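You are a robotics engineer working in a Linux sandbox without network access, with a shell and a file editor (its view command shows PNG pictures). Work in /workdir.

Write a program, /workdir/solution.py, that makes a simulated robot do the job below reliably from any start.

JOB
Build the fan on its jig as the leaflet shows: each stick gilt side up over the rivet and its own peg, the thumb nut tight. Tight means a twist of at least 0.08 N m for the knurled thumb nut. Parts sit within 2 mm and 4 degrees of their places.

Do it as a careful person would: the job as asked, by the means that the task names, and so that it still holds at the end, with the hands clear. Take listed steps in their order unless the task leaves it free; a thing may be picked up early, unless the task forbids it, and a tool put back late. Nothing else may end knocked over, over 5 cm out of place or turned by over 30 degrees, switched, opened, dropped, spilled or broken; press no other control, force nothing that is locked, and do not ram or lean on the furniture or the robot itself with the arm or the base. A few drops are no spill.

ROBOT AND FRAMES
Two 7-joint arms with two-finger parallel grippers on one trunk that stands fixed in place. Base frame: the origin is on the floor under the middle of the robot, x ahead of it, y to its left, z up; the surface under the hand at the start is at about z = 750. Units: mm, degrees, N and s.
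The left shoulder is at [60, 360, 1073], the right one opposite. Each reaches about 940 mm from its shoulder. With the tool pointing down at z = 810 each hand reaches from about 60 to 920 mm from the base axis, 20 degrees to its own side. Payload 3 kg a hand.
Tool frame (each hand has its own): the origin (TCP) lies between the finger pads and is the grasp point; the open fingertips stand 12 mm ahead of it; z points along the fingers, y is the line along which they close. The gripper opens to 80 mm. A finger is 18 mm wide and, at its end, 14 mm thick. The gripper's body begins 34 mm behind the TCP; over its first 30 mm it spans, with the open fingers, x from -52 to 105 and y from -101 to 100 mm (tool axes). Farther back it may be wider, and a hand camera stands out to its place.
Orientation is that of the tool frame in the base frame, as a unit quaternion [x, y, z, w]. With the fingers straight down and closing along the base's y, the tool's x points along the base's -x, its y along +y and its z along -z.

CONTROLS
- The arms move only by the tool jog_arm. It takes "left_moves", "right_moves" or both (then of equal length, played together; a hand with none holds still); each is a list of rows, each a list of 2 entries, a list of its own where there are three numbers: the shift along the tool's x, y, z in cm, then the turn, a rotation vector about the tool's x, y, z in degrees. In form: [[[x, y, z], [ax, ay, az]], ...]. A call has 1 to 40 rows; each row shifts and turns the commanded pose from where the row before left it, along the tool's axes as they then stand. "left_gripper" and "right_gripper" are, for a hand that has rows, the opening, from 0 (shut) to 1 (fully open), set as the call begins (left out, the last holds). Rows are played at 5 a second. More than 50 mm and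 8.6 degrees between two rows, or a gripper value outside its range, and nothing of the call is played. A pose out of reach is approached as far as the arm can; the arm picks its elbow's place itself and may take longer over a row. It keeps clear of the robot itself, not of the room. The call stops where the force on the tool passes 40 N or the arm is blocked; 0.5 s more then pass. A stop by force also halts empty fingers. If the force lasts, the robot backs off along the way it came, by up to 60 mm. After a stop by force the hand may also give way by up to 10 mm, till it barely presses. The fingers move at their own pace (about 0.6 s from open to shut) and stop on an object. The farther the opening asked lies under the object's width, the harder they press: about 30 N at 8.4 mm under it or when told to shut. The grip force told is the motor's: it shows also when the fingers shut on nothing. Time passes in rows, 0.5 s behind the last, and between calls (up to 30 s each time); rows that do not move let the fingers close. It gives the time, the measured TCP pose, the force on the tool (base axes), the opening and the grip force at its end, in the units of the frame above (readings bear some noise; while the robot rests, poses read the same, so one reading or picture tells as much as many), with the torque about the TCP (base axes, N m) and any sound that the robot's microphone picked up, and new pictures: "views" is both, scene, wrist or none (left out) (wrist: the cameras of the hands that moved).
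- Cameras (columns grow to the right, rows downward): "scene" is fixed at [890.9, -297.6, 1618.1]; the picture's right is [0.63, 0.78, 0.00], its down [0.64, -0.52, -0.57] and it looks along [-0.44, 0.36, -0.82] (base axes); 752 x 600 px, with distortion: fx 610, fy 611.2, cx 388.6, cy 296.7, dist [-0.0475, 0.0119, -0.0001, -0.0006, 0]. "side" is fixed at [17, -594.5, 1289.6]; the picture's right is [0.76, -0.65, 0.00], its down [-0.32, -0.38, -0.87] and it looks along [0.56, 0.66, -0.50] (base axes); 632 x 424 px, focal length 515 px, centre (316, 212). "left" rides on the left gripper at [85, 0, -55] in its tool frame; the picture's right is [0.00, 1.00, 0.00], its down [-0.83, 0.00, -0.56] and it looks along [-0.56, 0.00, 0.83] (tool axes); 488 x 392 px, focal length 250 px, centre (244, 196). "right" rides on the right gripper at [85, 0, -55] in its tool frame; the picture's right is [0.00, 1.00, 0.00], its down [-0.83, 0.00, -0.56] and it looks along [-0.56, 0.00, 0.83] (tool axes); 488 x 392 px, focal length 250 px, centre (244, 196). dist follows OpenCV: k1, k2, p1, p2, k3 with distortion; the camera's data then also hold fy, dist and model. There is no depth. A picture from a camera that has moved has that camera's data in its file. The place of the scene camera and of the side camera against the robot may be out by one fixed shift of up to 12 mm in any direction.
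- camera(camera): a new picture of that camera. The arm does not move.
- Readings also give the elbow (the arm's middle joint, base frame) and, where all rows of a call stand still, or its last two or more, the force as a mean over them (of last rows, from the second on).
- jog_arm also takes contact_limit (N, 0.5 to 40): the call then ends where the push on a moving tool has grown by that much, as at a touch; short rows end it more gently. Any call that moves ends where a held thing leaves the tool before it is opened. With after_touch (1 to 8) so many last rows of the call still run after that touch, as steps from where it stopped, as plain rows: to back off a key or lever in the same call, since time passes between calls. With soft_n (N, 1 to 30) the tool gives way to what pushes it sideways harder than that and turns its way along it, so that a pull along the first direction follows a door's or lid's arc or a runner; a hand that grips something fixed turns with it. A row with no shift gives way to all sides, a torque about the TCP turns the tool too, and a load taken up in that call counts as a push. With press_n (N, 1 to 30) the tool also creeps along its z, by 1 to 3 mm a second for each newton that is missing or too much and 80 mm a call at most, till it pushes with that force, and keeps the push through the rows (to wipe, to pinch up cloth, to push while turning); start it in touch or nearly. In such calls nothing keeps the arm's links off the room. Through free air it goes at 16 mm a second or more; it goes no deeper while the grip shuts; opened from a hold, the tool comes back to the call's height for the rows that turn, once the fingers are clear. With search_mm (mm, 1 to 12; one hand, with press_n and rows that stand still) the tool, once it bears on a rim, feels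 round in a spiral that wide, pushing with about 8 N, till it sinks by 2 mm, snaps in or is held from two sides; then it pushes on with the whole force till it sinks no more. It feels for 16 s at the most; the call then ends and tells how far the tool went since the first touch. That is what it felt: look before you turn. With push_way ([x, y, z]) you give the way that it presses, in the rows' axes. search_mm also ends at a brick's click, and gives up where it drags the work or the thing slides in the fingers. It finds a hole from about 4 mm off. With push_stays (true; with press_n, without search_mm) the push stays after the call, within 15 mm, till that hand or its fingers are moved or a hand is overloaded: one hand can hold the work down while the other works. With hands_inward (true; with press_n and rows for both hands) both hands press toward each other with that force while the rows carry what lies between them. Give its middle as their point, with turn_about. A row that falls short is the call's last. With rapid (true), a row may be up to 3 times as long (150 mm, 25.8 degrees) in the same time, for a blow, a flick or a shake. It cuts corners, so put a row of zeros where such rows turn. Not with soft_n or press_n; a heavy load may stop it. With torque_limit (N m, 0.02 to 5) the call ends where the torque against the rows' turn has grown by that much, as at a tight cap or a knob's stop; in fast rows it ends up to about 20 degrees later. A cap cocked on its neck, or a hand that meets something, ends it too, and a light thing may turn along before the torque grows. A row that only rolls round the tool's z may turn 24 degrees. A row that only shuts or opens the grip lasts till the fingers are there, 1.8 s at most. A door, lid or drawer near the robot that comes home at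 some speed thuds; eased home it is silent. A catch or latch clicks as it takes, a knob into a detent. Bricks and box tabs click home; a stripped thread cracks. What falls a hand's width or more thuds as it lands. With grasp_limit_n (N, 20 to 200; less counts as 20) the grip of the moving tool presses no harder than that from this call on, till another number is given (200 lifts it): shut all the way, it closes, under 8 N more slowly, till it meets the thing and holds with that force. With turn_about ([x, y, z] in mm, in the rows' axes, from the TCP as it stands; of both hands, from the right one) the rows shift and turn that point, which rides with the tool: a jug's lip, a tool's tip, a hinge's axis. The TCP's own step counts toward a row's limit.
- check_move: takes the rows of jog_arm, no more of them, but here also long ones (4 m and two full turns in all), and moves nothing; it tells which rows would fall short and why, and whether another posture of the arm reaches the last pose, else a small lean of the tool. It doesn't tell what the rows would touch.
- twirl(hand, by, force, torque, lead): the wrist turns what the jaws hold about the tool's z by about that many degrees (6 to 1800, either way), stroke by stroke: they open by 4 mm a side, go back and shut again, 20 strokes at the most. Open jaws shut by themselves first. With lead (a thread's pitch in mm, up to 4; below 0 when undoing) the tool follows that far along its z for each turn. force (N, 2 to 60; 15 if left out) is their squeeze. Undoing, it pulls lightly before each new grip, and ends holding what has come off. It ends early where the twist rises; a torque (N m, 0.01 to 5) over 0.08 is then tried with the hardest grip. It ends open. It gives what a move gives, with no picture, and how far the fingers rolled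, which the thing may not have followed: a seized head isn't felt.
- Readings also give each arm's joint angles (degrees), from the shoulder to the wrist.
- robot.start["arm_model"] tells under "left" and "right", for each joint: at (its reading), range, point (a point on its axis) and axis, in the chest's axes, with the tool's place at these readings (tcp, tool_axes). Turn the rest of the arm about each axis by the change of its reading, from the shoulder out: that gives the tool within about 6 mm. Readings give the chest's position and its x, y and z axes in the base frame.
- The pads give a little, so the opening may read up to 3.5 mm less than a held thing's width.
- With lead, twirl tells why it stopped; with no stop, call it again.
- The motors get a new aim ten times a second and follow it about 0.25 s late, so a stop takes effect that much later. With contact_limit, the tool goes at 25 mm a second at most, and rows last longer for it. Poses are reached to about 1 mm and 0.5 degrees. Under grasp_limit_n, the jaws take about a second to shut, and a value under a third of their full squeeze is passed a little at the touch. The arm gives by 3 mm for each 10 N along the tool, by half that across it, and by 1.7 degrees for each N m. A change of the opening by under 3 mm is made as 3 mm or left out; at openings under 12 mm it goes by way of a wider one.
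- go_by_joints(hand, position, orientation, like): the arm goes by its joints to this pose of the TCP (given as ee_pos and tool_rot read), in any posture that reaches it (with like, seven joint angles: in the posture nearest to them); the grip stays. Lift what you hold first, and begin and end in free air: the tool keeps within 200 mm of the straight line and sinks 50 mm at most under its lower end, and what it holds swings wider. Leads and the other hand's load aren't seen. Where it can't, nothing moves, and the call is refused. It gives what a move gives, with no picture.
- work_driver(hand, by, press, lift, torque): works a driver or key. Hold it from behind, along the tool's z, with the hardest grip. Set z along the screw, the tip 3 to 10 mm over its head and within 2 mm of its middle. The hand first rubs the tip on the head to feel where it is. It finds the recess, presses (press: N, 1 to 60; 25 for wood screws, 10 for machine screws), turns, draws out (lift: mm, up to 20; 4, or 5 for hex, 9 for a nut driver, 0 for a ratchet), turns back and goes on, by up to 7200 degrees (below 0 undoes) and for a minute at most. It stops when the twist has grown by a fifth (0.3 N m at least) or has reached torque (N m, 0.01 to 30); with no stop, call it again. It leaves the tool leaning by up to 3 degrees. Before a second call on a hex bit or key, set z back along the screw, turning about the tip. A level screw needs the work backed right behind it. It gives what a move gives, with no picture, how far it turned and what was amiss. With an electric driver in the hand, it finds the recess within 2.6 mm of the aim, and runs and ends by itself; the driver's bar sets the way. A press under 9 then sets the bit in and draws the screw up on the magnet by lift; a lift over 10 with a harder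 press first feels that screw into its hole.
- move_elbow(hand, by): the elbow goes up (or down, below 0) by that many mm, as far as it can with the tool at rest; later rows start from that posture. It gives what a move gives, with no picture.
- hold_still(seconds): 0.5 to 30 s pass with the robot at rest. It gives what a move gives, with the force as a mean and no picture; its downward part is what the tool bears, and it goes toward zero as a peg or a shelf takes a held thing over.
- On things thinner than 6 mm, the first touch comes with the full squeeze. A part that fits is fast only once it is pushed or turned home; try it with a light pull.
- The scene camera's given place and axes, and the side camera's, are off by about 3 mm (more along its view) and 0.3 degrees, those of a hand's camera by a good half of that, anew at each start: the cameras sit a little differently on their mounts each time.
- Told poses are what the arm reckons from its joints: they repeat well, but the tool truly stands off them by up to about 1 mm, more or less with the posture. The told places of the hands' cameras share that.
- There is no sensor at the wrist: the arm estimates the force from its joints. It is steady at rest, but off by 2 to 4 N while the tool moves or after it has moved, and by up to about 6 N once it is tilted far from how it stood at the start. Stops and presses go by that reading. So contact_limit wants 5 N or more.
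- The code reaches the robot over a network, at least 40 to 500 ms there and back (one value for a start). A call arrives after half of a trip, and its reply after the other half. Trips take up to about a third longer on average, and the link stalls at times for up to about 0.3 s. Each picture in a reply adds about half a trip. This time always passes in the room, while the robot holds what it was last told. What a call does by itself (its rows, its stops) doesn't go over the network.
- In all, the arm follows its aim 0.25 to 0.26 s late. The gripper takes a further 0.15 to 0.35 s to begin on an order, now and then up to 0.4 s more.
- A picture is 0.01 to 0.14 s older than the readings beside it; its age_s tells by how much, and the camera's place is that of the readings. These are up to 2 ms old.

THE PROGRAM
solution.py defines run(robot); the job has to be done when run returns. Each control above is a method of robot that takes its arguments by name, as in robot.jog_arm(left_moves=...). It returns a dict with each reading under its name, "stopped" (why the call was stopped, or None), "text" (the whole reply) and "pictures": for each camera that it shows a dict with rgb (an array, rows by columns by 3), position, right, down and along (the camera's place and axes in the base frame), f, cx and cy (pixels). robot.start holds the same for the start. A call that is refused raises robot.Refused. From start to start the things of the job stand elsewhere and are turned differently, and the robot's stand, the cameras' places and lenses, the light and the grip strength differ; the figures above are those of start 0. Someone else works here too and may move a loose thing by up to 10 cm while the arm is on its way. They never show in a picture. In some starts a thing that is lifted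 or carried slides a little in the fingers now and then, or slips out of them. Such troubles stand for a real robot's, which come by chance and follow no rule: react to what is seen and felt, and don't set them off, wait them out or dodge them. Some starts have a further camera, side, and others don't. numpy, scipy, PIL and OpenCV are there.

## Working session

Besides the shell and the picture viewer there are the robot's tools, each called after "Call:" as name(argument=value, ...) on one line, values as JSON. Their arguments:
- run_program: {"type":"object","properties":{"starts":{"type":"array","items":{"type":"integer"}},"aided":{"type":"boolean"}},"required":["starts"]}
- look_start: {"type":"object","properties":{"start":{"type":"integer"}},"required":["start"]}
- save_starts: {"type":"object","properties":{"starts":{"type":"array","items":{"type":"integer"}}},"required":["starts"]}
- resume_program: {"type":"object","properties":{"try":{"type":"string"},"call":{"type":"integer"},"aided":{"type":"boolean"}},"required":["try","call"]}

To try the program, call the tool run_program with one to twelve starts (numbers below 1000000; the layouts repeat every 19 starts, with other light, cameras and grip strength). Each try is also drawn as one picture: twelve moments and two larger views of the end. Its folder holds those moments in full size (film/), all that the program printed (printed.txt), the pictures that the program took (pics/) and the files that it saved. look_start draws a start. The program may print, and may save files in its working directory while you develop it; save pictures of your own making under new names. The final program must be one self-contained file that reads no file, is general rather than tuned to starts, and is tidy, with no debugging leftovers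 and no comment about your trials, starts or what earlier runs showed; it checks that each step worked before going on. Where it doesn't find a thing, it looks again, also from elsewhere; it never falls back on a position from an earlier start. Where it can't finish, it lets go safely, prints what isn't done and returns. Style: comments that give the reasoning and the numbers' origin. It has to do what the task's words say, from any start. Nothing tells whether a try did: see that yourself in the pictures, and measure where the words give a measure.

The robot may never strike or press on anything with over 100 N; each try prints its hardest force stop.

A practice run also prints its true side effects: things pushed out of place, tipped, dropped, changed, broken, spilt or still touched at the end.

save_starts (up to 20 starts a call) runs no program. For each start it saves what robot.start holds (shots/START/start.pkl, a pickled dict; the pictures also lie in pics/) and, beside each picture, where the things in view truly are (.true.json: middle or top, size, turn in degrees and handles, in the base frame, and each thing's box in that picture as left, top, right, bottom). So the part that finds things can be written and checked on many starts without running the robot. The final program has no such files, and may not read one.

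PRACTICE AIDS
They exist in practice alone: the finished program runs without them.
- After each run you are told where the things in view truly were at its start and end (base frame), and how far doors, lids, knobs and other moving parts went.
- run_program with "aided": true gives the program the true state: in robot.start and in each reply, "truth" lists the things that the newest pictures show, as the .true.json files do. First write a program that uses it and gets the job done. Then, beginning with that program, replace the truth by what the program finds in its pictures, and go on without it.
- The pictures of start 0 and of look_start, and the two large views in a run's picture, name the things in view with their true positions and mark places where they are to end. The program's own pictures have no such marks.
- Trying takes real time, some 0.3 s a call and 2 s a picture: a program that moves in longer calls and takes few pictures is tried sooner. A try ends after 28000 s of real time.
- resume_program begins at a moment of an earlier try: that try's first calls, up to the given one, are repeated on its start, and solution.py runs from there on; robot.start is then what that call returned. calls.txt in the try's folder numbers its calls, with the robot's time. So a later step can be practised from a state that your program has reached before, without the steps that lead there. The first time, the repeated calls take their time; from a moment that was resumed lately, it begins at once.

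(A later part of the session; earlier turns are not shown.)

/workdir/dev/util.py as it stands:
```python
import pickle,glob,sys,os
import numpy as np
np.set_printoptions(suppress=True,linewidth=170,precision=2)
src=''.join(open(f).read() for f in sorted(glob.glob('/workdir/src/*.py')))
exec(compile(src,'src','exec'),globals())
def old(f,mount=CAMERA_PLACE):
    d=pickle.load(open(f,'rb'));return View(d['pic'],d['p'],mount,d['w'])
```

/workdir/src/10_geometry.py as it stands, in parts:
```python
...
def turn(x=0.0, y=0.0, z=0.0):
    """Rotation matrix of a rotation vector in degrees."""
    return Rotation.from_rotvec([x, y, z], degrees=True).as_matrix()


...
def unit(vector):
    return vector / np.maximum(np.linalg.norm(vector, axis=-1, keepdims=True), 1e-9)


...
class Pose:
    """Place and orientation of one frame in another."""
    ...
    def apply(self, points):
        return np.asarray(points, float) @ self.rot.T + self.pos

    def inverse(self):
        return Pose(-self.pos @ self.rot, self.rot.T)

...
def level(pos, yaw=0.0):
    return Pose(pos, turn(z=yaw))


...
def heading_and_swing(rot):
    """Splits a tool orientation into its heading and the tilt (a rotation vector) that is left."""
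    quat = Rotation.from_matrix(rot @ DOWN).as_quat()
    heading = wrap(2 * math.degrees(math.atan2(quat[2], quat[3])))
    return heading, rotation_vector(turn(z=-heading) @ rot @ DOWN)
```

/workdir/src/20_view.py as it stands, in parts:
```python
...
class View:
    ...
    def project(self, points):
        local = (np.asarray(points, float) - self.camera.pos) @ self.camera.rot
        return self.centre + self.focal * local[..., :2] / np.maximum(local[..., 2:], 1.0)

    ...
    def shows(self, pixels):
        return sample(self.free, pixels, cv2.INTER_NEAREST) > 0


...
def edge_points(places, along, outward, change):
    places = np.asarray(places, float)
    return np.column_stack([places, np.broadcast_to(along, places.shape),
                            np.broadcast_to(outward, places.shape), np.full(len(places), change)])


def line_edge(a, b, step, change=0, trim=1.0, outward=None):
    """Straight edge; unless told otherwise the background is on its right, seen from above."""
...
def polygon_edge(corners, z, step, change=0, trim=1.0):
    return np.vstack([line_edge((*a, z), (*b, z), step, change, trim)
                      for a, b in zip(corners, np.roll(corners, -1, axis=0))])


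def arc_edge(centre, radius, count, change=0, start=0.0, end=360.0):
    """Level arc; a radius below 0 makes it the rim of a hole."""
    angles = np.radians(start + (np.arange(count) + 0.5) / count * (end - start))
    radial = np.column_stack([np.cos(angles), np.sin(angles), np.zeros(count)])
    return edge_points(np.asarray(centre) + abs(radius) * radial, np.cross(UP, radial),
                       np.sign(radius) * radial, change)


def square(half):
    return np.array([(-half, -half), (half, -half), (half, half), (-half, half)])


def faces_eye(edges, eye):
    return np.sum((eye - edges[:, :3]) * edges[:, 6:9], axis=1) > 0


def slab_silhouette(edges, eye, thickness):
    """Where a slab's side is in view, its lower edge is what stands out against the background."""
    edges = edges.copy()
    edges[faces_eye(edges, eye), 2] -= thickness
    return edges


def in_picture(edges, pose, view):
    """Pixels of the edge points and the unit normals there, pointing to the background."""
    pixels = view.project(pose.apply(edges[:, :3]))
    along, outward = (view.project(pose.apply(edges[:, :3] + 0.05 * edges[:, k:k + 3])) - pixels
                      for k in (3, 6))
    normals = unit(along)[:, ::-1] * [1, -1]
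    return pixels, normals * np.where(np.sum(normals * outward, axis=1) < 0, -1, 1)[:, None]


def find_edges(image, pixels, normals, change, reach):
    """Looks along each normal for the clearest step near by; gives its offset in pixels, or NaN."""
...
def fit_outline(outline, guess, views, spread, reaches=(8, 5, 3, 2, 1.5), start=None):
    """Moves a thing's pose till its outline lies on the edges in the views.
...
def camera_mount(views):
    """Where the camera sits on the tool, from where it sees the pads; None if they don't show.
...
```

View /tmp/m.png

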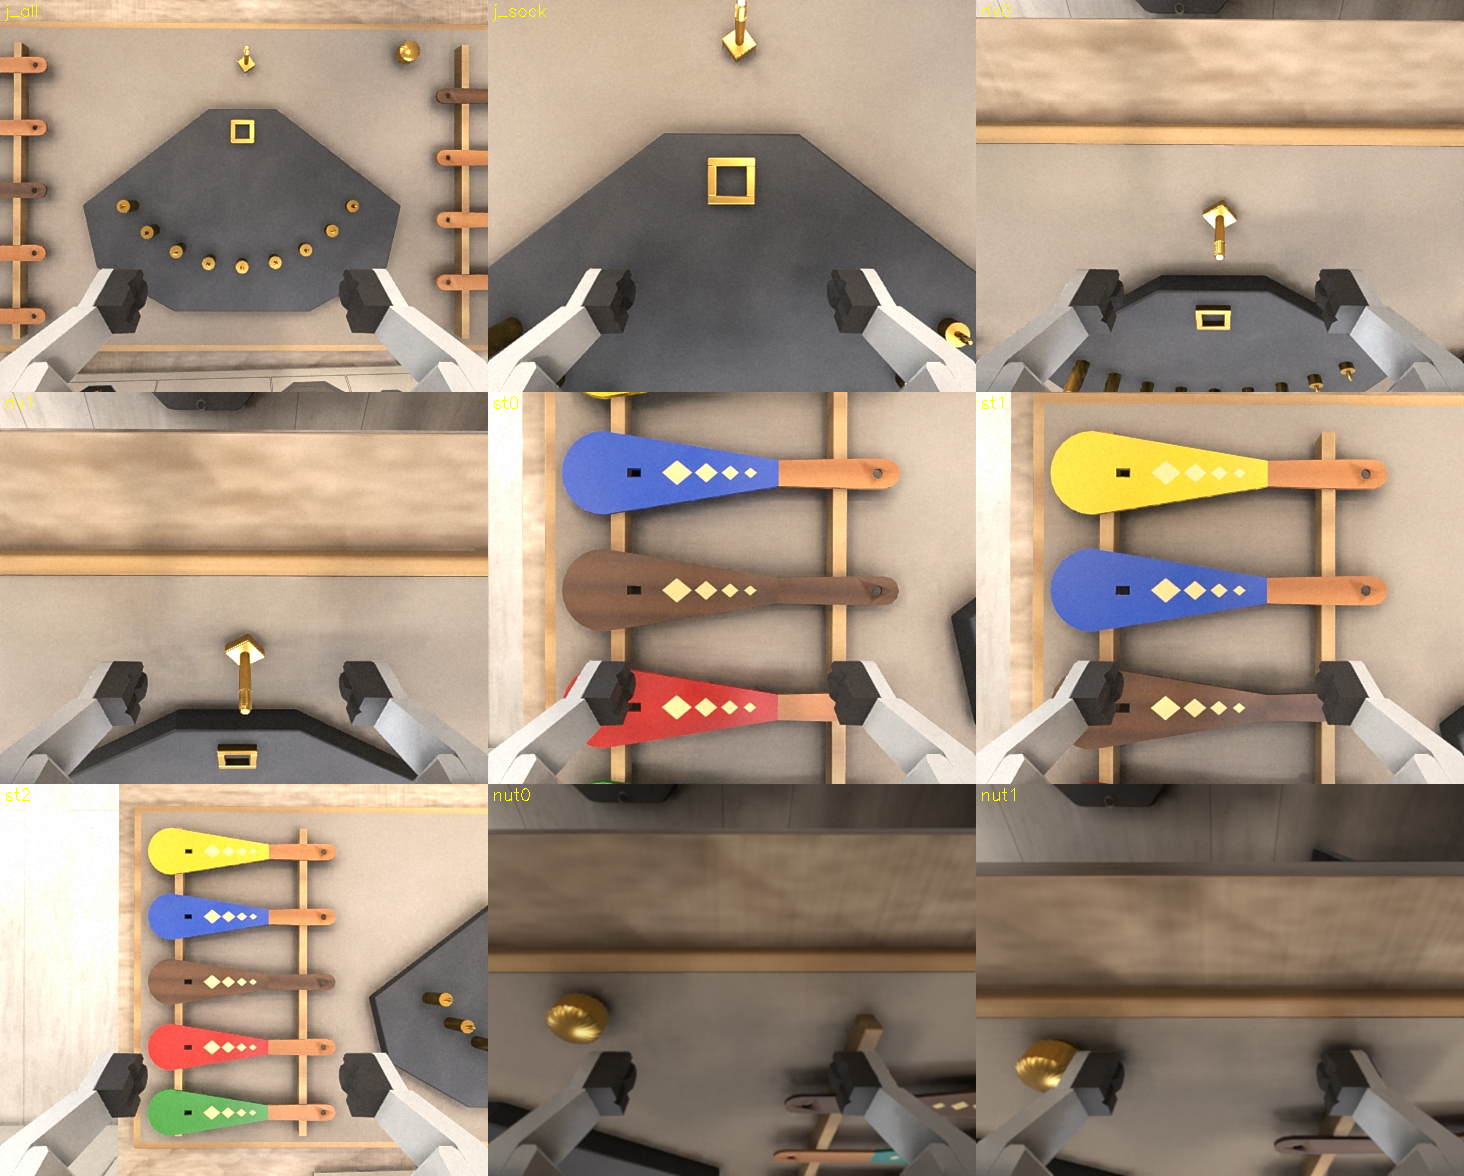

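```bash
cd /workdir && cat > src/30_parts.py <<'EOF'


# ----------------------------------------------------------------------------------------------
# The kit. Sizes are in mm and were measured in close views of the hand cameras.
# ----------------------------------------------------------------------------------------------

# The leaflet's order, from the lowest peg to the highest.
ORDER = ("guard", "red", "orange", "yellow", "green", "teal", "blue", "purple", "guard")

# Stick: origin in the pivot hole on the upper face, x towards the blade.
STICK_THICKNESS = 2.0
STICK_SIDE = ((-4.0, 8.0), (55.0, 7.0), (149.0, 22.8))  # butt, neck and the blade's widest part
SLOT = np.array([(131.2, -2.4), (131.2, 2.4), (138.7, 2.4), (138.7, -2.4)])
DIAMONDS = ((70.3, 4.0, 2.9), (81.5, 5.0, 4.2), (94.9, 6.6, 5.4), (111.1, 8.3, 7.0))  # x, half sizes

# Jig: origin on the felt under the middle of the seat, x along the middle stick.
PLATE = np.array([(-25, -35), (75, -165), (140, -150), (185, -70),
                  (185, 70), (140, 150), (75, 165), (-25, 35)], float)
PLATE_TOP, SEAT_TOP = 12.0, 17.0
SEAT_INNER, SEAT_OUTER = 7.5, 11.5  # half sides
PEG_CIRCLE, PEG_RADIUS, PIN_HEIGHT = 135.0, 6.0, 7.0

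# Rivet: origin under its head, z along the shank. Nut: origin under its collar, z towards the dome.
HEAD_HALF, HEAD_HEIGHT, SHANK_RADIUS, RIVET_LENGTH = 7.0, 6.0, 2.5, 32.0
NUT_RADIUS, NUT_HEIGHT = 10.5, 14.0


def stick_place(index):
    """Where a stick belongs on the jig: the pegs are 14 degrees apart and rise by 2.1 mm each."""
    return level((0, 0, 18.0 + 2.1 * index + STICK_THICKNESS), (4 - index) * 14.0)


def peg_shoulder(index):
    return stick_place(index).apply((PEG_CIRCLE, 0, -STICK_THICKNESS))


def stick_half_width(x):
    """Half the stick's width at x; below 0 beyond its ends."""
    side = np.interp(x, *np.transpose(STICK_SIDE))
    squared = np.select([x < -4, x > 149], [8 ** 2 - (x + 4) ** 2, 23 ** 2 - (x - 152) ** 2], side ** 2)
    return np.sign(squared) * np.sqrt(np.abs(squared))


def uncovered(edges, eye, sticks, margin=1.0):
    """The edge points that none of these sticks hides from the eye."""
    for stick in sticks:
        points, origin = stick.inverse().apply(edges[:, :3]), stick.inverse().apply(eye)
        cut = points + (origin - points) * (points[:, 2:] / (points[:, 2:] - origin[2]))
        edges = edges[(points[:, 2] > -0.5) | (np.abs(cut[:, 1]) > stick_half_width(cut[:, 0]) + margin)]
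    return edges


def stick_edges():
    right = [(x, -y, 0) for x, y in STICK_SIDE]
    left = [(x, y, 0) for x, y in STICK_SIDE[::-1]]
    rim = [line_edge(a, b, step) for side, steps in ((right, (2, 4)), (left, (4, 2)))
           for a, b, step in zip(side, side[1:], steps)]
    rim += [arc_edge((152, 0, 0), 23, 16, 0, -95, 95), arc_edge((-4, 0, 0), 8, 14, 0, 90, 270)]
    marks = [polygon_edge([(x - a, 0), (x, -b), (x + a, 0), (x, b)], 0, 2) for x, a, b in DIAMONDS]
    marks += [arc_edge((0, 0, 0), -2.8, 10), polygon_edge(SLOT, 0, 2)]
    return np.vstack(rim), np.vstack(marks)


STICK_RIM, STICK_MARKS = stick_edges()


def stick_outline(eye):
    # A side wall that is in view lies in shade, so the upper edge is the one that stands out.
    return np.vstack([STICK_RIM, STICK_MARKS])


def jig_outline(eye, sticks=()):
    """Seat, peg shoulders and plate, as far as the sticks (poses in the jig's frame) leave them open."""
    seat = [polygon_edge(square(SEAT_OUTER), SEAT_TOP, 1.5, -1),
            polygon_edge(square(SEAT_INNER)[::-1], SEAT_TOP, 1.5, -1)]
    pegs = [arc_edge(peg_shoulder(index), PEG_RADIUS, 14, -1) for index in range(len(ORDER))]
    plate = slab_silhouette(polygon_edge(PLATE, PLATE_TOP, 6, 1, 3), eye, PLATE_TOP)
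    return uncovered(np.vstack(seat + pegs + [plate]), eye, sticks)
EOF
cat > dev/draw.py <<'EOF'
def overlay(view,items,scale=2,crop=None):
    im=np.clip(view.rgb,0,255).astype(np.uint8)[...,::-1]
    im=cv2.resize(im,None,fx=scale,fy=scale,interpolation=cv2.INTER_CUBIC)
    for outline,pose,col in items:
        e=outline(pose.inverse().apply(view.camera.pos)) if callable(outline) else outline
        px=view.project(pose.apply(e[:,:3]))
        for p in (px+0.5)*scale-0.5:
            if np.all(np.abs(p)<1e4): cv2.circle(im,tuple(int(round(v*8)) for v in p),8,col,-1,cv2.LINE_AA,3)
    if crop: im=im[int(crop[1]*scale):int(crop[3]*scale),int(crop[0]*scale):int(crop[2]*scale)]
    return im
def tile(ims,cols,out='/tmp/m.png'):
    h=max(i.shape[0] for i in ims);w=max(i.shape[1] for i in ims)
    ims=[cv2.copyMakeBorder(i,0,h-i.shape[0],0,w-i.shape[1],0) for i in ims]
    while len(ims)%cols: ims.append(np.zeros_like(ims[0]))
    cv2.imwrite(out,np.vstack([np.hstack(ims[i:i+cols]) for i in range(0,len(ims),cols)]))
def P(p): return f"({p.pos[0]:.2f},{p.pos[1]:.2f},{p.pos[2]:.2f}) yaw {p.yaw:.2f} tilt {p.tilt:.2f}"
EOF
cat >> dev/util.py <<'EOF'
exec(open('/workdir/dev/draw.py').read(),globals())
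EOF
cat > /tmp/t.py <<'EOF'
exec(open('/workdir/dev/util.py').read())
import time
d='runs/003_start0/'
m=camera_mount([old(d+'st0.pkl')]);print(m)
ims=[]
v=old(d+'st0.pkl',m)
for x in (408,473):
    t=time.time()
    p,s=fit_outline(stick_outline,level((x,-196+81.5,772),-90),[v],(5,5,2,1,1,3));print(P(p),s,time.time()-t)
    ims.append((stick_outline,p,(0,255,0)))
a=overlay(v,ims,3,(50,20,430,260))
for n in ('j_all','j_sock','sock0','peg0'):
    v=old(d+n+'.pkl',m)
    p,s=fit_outline(jig_outline,level((413,100,760),0),[v],(5,5,2,.3,.3,3));print(n,P(p),s)
    if n=='sock0': b=overlay(v,[(jig_outline,p,(0,255,0))],2)
tile([a,b],1)
EOF
python3 /tmp/t.py
```

```text
[ 84.99   0.47 -53.48]
(408.35,-115.26,771.54) yaw -90.26 tilt 0.47 0.953125 0.02145099639892578
(473.19,-115.40,771.37) yaw -90.09 tilt 0.14 0.984375 0.017696857452392578
j_all (412.37,99.88,760.08) yaw -0.11 tilt 0.13 1.0
j_sock (413.05,99.96,759.78) yaw -0.18 tilt 0.19 0.9932432432432432
sock0 (412.36,100.36,761.13) yaw -0.23 tilt 0.22 0.9880239520958084
peg0 (413.14,100.78,760.79) yaw -0.15 tilt 0.07 0.972027972027972
```

View /tmp/m.png

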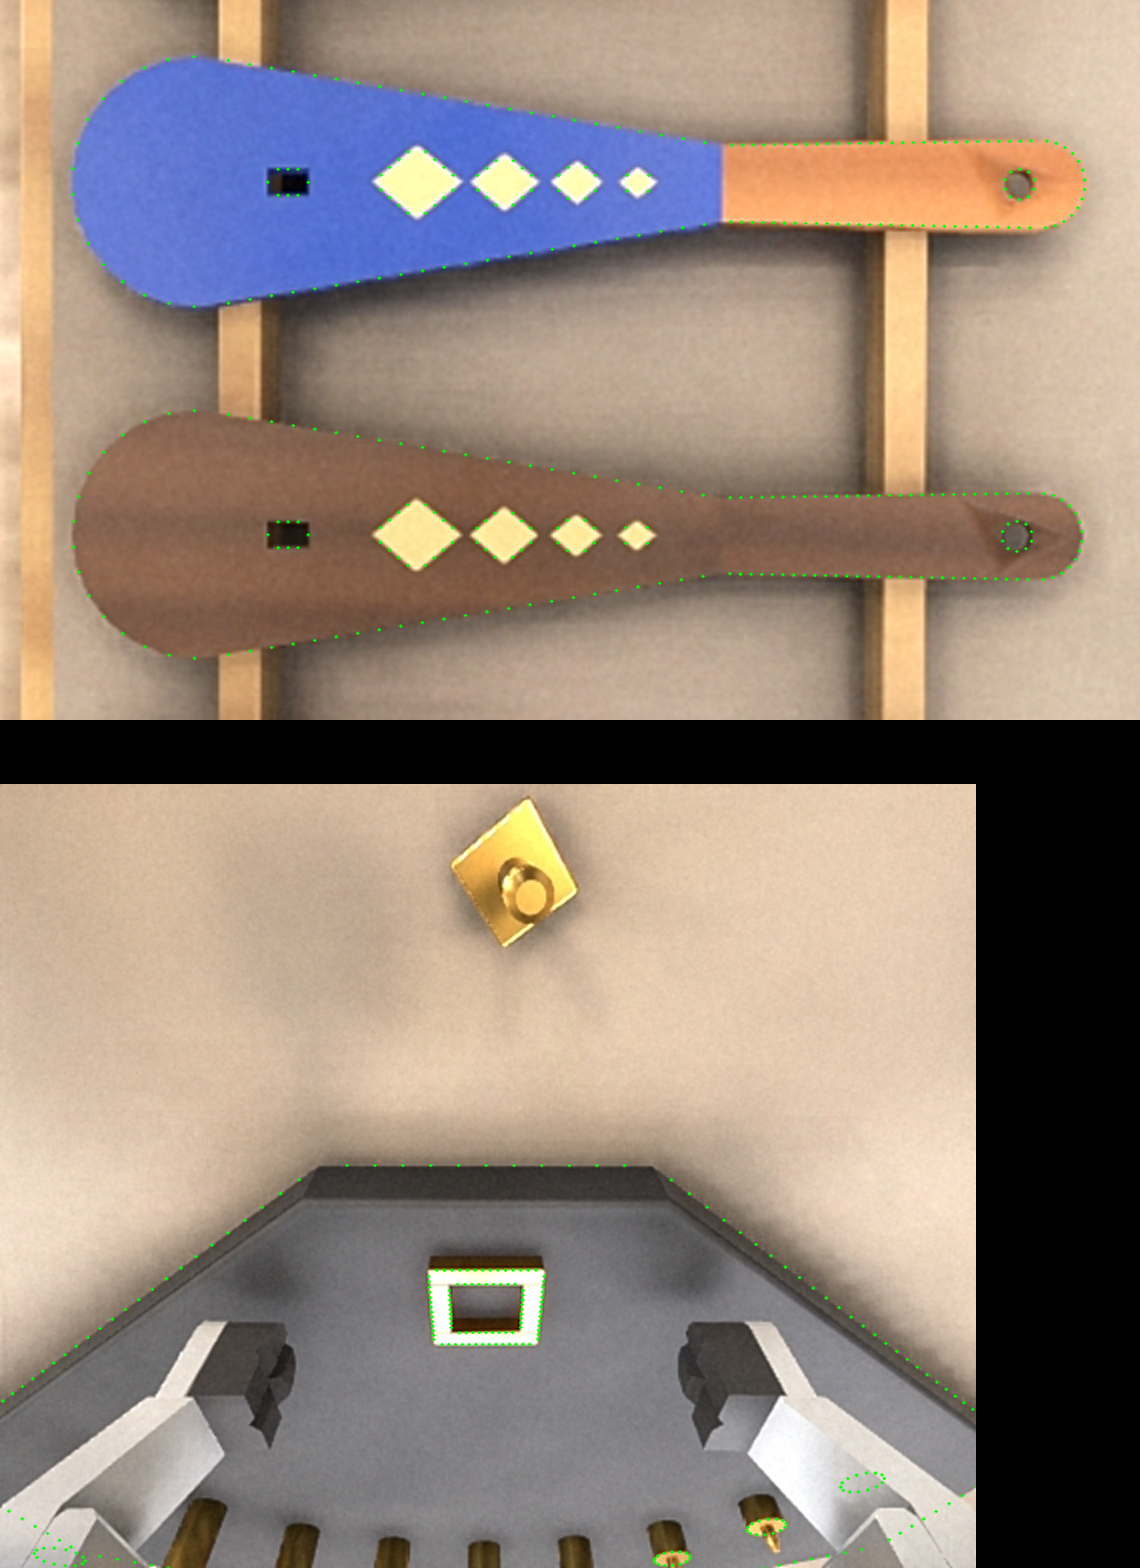

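```bash
cd /workdir && cat > /tmp/t.py <<'EOF'
exec(open('/workdir/dev/util.py').read())
ims=[]
for d,c in (('runs/004_start8/',(326,133,769)),('runs/004_start12/',(257,-131,757))):
    for n in ('n0','n1','n2'):
        v=old(d+n+'.pkl'); m=camera_mount([v]); v=old(d+n+'.pkl',m)
        p=v.project(np.array(c,float)); print(d,n,m,v.camera.pos-c, heading_and_swing(v.tool.rot))
        x,y=int(p[0]),int(p[1])
        ims.append(overlay(v,[],4,(max(x-50,0),max(y-50,0),x+50,y+50)))
tile(ims,3)
EOF
python3 /tmp/t.py
```

```text
runs/004_start8/ n0 [ 84.81   0.61 -53.37] [-85.71   1.13  70.42] (-0.019418573706644793, array([-0.1,  0.1,  0. ]))
runs/004_start8/ n1 [ 84.88   0.61 -53.45] [-41.18  73.73  68.81] (-59.82282809920119, array([-0.33, -0.23, -0.  ]))
runs/004_start8/ n2 [ 84.82   0.6  -53.32] [-43.32 -72.74  69.85] (59.80791617359239, array([0.14, 0.29, 0.  ]))
runs/004_start12/ n0 [ 83.12   0.53 -54.8 ] [-83.24   0.61  80.45] (-0.5672580431307495, array([-0.17,  0.38,  0.  ]))
runs/004_start12/ n1 [ 83.13   0.57 -54.82] [-41.06  72.69  80.51] (-60.08763473445221, array([-0.2 ,  0.06, -0.  ]))
runs/004_start12/ n2 [ 83.19   0.58 -54.86] [-41.98 -71.1   80.05] (59.82730161182707, array([-0.07, -0.01,  0.  ]))
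```

View /tmp/m.png

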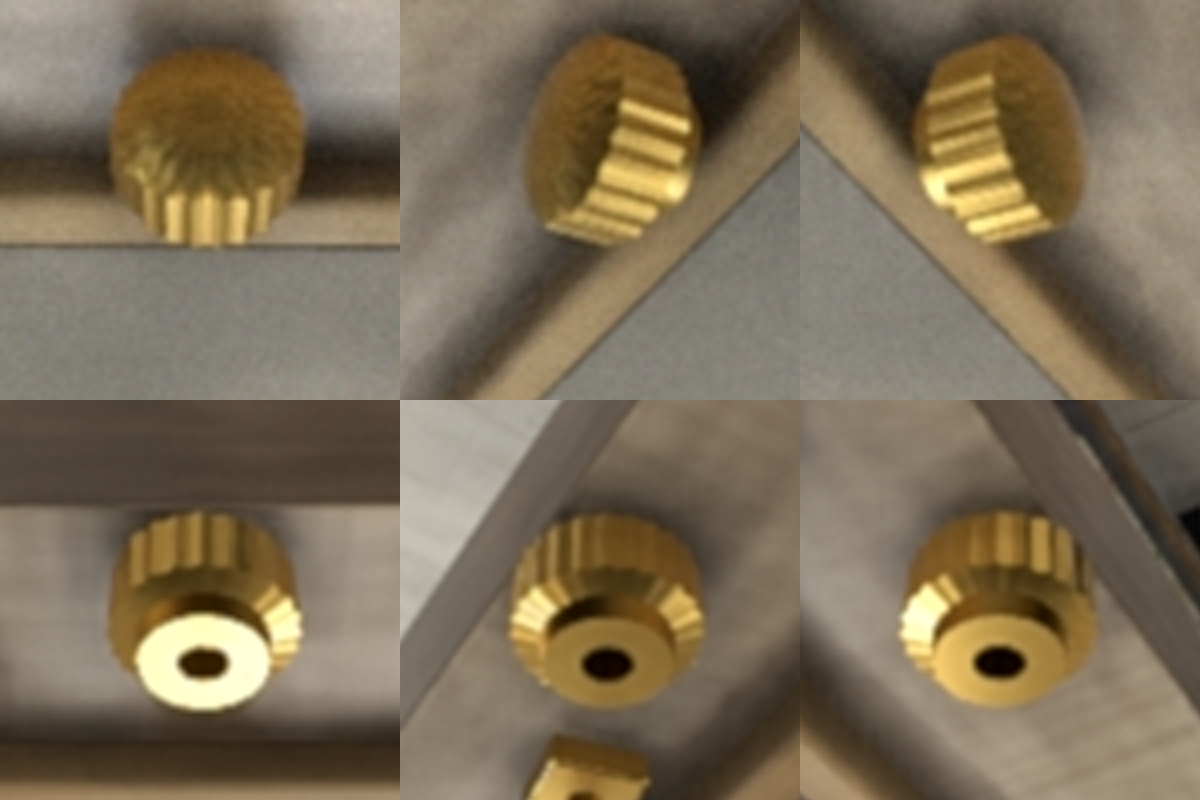

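```bash
cd /workdir && python3 - <<'EOF'
s=open('src/20_view.py').read()
s=s.replace('''def in_picture(edges, pose, view):''','''def lathe(profile, sides=24):
    """Corners of a turned body with this (radius, height) profile."""
    angles = np.radians(np.arange(sides) * 360 / sides)
    return np.array([(r * math.cos(a), r * math.sin(a), z) for r, z in profile for a in angles])


def silhouette(bodies, eye, step=1.0, creases=()):
    """Outline of convex bodies (arrays of corners) that are joined into one thing.

    `creases` are further edges of the first body, kept where no other body stands before them.
    """
    sight = unit(np.vstack(bodies).mean(axis=0) - eye)
    across = unit(np.cross(sight, np.eye(3)[np.argmin(np.abs(sight))]))
    axes = np.column_stack([across, np.cross(sight, across), sight])

    def flat(points):
        local = (points - eye) @ axes
        return (100 * local[:, :2] / local[:, 2:]).astype(np.float32)

    rings = [body[cv2.convexHull(flat(body), returnPoints=False)[:, 0]] for body in bodies]
    parts = []
    for ring in rings:
        legs = np.roll(ring, -1, axis=0) - ring
        lengths = np.linalg.norm(legs, axis=1)
        starts = np.cumsum(lengths) - lengths
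        run = np.arange(step / 2, lengths.sum(), step)
        leg = np.searchsorted(starts, run) - 1
        along = unit(legs[leg])
        places = ring[leg] + along * (run - starts[leg])[:, None]
        edges = edge_points(places, along, unit(np.cross(along, places - eye)), 0)
        if ring is rings[0]:
            edges = np.vstack([edges, *creases])
        for other in rings:
            if other is not ring:
                hull = flat(other)
                edges = edges[[cv2.pointPolygonTest(hull, tuple(map(float, point)), True) < -0.3
                               for point in flat(edges[:, :3])]]
        parts.append(edges)
    return np.vstack(parts)


def in_picture(edges, pose, view):''')
open('src/20_view.py','w').write(s)
EOF
cat >> src/30_parts.py <<'EOF'


RIVET_BODIES = (np.array([(x, y, z) for x, y in square(HEAD_HALF) for z in (0.3, HEAD_HEIGHT - 0.3)]),
                lathe(((SHANK_RADIUS, HEAD_HEIGHT), (SHANK_RADIUS, 29.5), (1.5, RIVET_LENGTH))))
NUT_BODIES = (lathe(((7.0, 3.0), (10.3, 4.2), (10.3, 11.8), (8.5, 13.2), (5.0, NUT_HEIGHT))),
              lathe(((7.0, 0.0), (7.0, 3.0))))


def rivet_outline(eye):
    top = polygon_edge(square(HEAD_HALF - 0.2), HEAD_HEIGHT, 1.0)
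    return silhouette(RIVET_BODIES, eye, creases=[top[faces_eye(top, eye) & (eye[2] > HEAD_HEIGHT)]])


def nut_outline(eye):
    edges = silhouette(NUT_BODIES, eye)
    if eye[2] > -0.3 * np.linalg.norm(eye):
        return edges
    return np.vstack([edges, arc_edge((0, 0, 0), -2.5, 12), arc_edge((0, 0, 0), 7.0, 24)])
EOF
cat > /tmp/t.py <<'EOF'
exec(open('/workdir/dev/util.py').read())
import time
ims=[]
for d,g,sp in (('runs/004_start8/',Pose((333,133,761.5),turn(y=-90)),(3,3,3,8,8,.01)),('runs/004_start12/',Pose((257,-131,765),turn(x=180)),(3,3,3,1,1,.01))):
    m=camera_mount([old(d+'n0.pkl')])
    vs=[old(d+n+'.pkl',m) for n in ('n0','n1','n2')]
    t=time.time()
    p,s=fit_outline(nut_outline,g,vs,sp);print(P(p),p.rot[:,2],s,time.time()-t)
    for v in vs:
        q,s=fit_outline(nut_outline,p,[v],sp,(3,2,1.5));print('  ',P(q),s)
        x,y=v.project(p.apply((0,0,7))).astype(int)
        ims.append(overlay(v,[(nut_outline,p,(0,255,0))],4,(max(x-40,0),max(y-40,0),x+40,y+40)))
d='runs/003_start0/'
m=camera_mount([old(d+'st0.pkl')])
vs=[old(d+n+'.pkl',m) for n in ('riv0','riv1','sock0','j_sock')]
p,s=fit_outline(rivet_outline,level((336,104,760),-54),vs,(3,3,2,.5,.5,5));print(P(p),s)
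for v in vs[:3]:
    q,s=fit_outline(rivet_outline,p,[v],(3,3,2,.5,.5,5),(3,2,1.5));print('  ',P(q),s)
    x,y=v.project(p.apply((0,0,16))).astype(int)
    ims.append(overlay(v,[(rivet_outline,p,(0,255,0))],4,(max(x-40,0),max(y-40,0),x+40,y+45)))
tile(ims,3)
EOF
python3 /tmp/t.py
```

```text
(333.19,133.13,758.98) yaw 0.70 tilt 77.93 [-0.98 -0.02  0.21] 0.6666666666666666 0.05658769607543945
   (330.45,133.62,762.80) yaw -1.53 tilt 85.37 0.9
   (332.22,135.39,761.52) yaw 1.18 tilt 82.66 0.8117647058823529
   (332.02,130.87,761.13) yaw 0.65 tilt 81.00 0.8941176470588236
(257.61,-131.22,765.26) yaw 0.01 tilt 178.33 [ 0.03 -0.01 -1.  ] 0.8176470588235294 0.05742764472961426
   (254.86,-131.24,767.38) yaw 0.00 tilt 178.74 0.9473684210526315
   (256.53,-129.33,767.22) yaw 0.00 tilt 179.72 0.9649122807017544
   (256.86,-132.52,766.68) yaw 0.00 tilt 179.00 0.9473684210526315
(336.02,103.91,758.64) yaw -54.60 tilt 0.52 0.7404761904761905
   (339.37,103.47,754.77) yaw -54.96 tilt 0.48 0.8629032258064516
   (339.71,103.97,755.04) yaw -54.84 tilt 0.61 0.921875
   (335.53,104.69,756.49) yaw -54.75 tilt 0.51 0.9821428571428571
```

View /tmp/m.png

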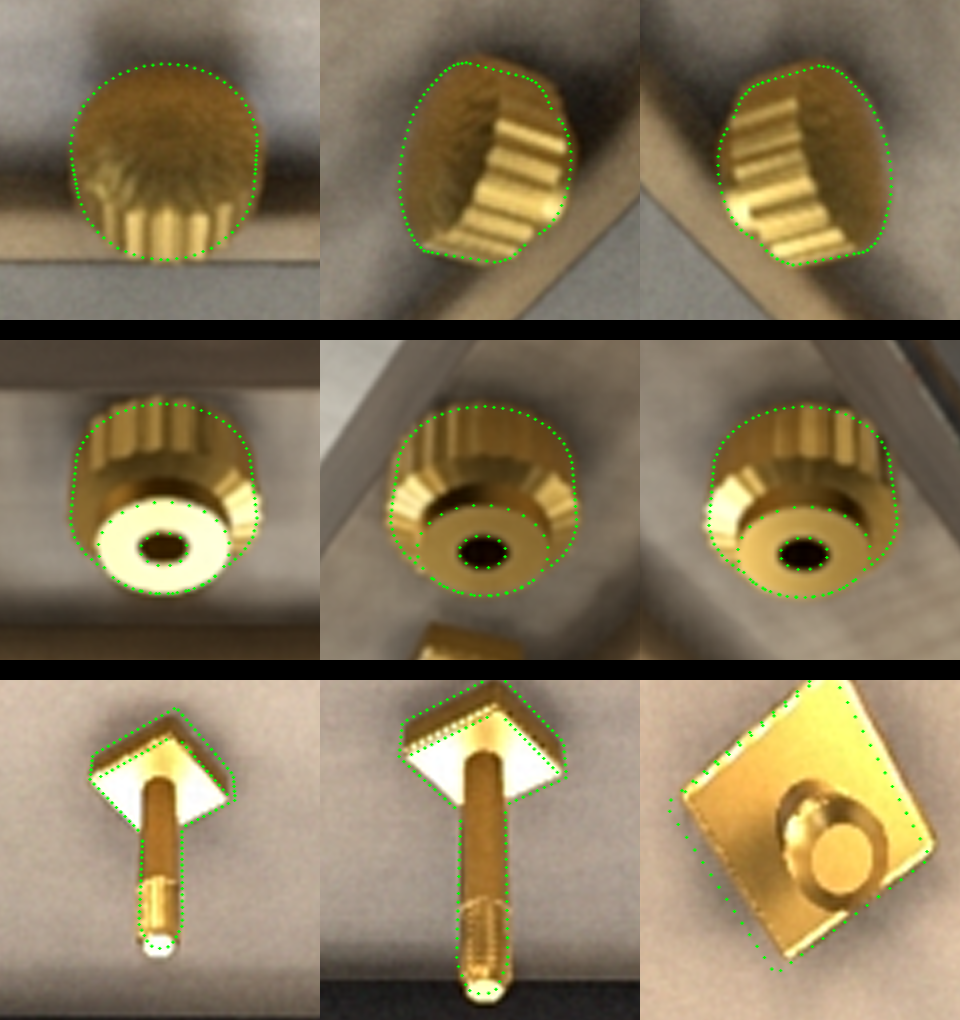

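```bash
cd /workdir && cat > /tmp/t.py <<'EOF'
exec(open('/workdir/dev/util.py').read())
def resid(outline,p,vs):
    r=[]
    for v in vs:
        e=outline(p.inverse().apply(v.camera.pos)); px,n=in_picture(e,p,v)
        o=find_edges(v.rgb,px,n,e[:,9],2.0); r.append(np.where(np.isfinite(o),np.minimum(np.abs(o),1.5),1.5)[v.shows(px)])
    return np.mean(np.concatenate(r)**2)
def descend(f,x,steps):
    x=np.array(x,float);best=f(x)
    for k in (1,.5,.25):
        for rep in range(2):
            for i in range(len(x)):
                for s in (1,-1):
                    while True:
                        y=x.copy();y[i]+=s*k*steps[i];c=f(y)
                        if c<best-1e-4: x,best=y,c
                        else: break
    return x,best
d='runs/003_start0/'
m=camera_mount([old(d+'st0.pkl')])
vs=[old(d+n+'.pkl',m) for n in ('riv0','riv1','sock0','j_sock')]
def mk(x):
    hh,ht,r,zc,rt=x
    B=(np.array([(a,b,z) for a,b in square(hh) for z in (0.0,ht)]),lathe(((r,ht),(r,zc),(rt,32))))
    def o(eye):
        top=polygon_edge(square(hh),ht,1.0)
        return silhouette(B,eye,creases=[top[faces_eye(top,eye)]])
    return o
def f(x,show=False):
    o=mk(x);p,s=fit_outline(o,level((336,104,760),-54.7),vs,(3,3,2,.5,.5,5),(4,2,1.5))
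    if show: print(P(p),s); return o,p
    return resid(o,p,vs)
x,b=descend(f,[7,4,2.5,30,1.5],[.2,1,.2,1,.2]);print(x,b);o,p=f(x,True)
ims=[]
for v in vs[:3]:
    xx,y=v.project(p.apply((0,0,16))).astype(int)
    ims.append(overlay(v,[(o,p,(0,255,0))],4,(max(xx-40,0),max(y-45,0),xx+40,y+45)))
sets=[]
for d,g,sp in (('runs/004_start8/',Pose((333,133,761.5),turn(y=-85)),(3,3,3,8,8,.01)),('runs/004_start12/',Pose((257,-131,765),turn(x=180)),(3,3,3,1,1,.01))):
    m=camera_mount([old(d+'n0.pkl')]); sets.append((g,sp,[old(d+n+'.pkl',m) for n in ('n0','n1','n2')]))
def mk(x):
    R,z0,z1,z2,r3,z3,r4,rc=x
    B=(lathe(((rc,z0),(R,z1),(R,z2),(r3,z3),(r4,14))),lathe(((rc,0),(rc,z0))))
    def o(eye):
        e=silhouette(B,eye)
        return e if eye[2]>-0.3*np.linalg.norm(eye) else np.vstack([e, arc_edge((0, 0, 0), -2.5, 12), arc_edge((0, 0, 0), rc, 24)])
    return o
def f(x,show=False):
    o=mk(x);c=0;out=[]
    for g,sp,vs in sets:
        p,s=fit_outline(o,g,vs,sp,(4,2,1.5));c+=resid(o,p,vs)
        if show: print(P(p),p.rot[:,2],s);out.append((o,p,vs))
    return out if show else c
x,b=descend(f,[10.6,3,4.2,11.8,8.5,13.2,5,7],[.2,.6,.6,.6,.8,.4,1,.2]);print(x,b)
for o,p,vs in f(x,True):
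    for v in vs:
        xx,y=v.project(p.apply((0,0,7))).astype(int)
        ims.append(overlay(v,[(o,p,(0,255,0))],4,(max(xx-40,0),max(y-40,0),xx+40,y+40)))
tile(ims,3)
EOF
python3 /tmp/t.py
```

```text
[ 6.9  4.   2.3 28.   1.7] 0.4313843910350914
(335.88,104.00,759.75) yaw -54.45 tilt 0.85 0.8325242718446602
[10.8   4.95  4.2  11.8   9.7  12.9   5.    7.  ] 0.614272767418313
(333.82,132.84,759.22) yaw -0.17 tilt 84.16 [-0.99  0.04  0.1 ] 0.9051383399209486
(257.59,-131.19,765.31) yaw 0.00 tilt 179.41 [ 0.01 -0.01 -1.  ] 0.9418604651162791
```

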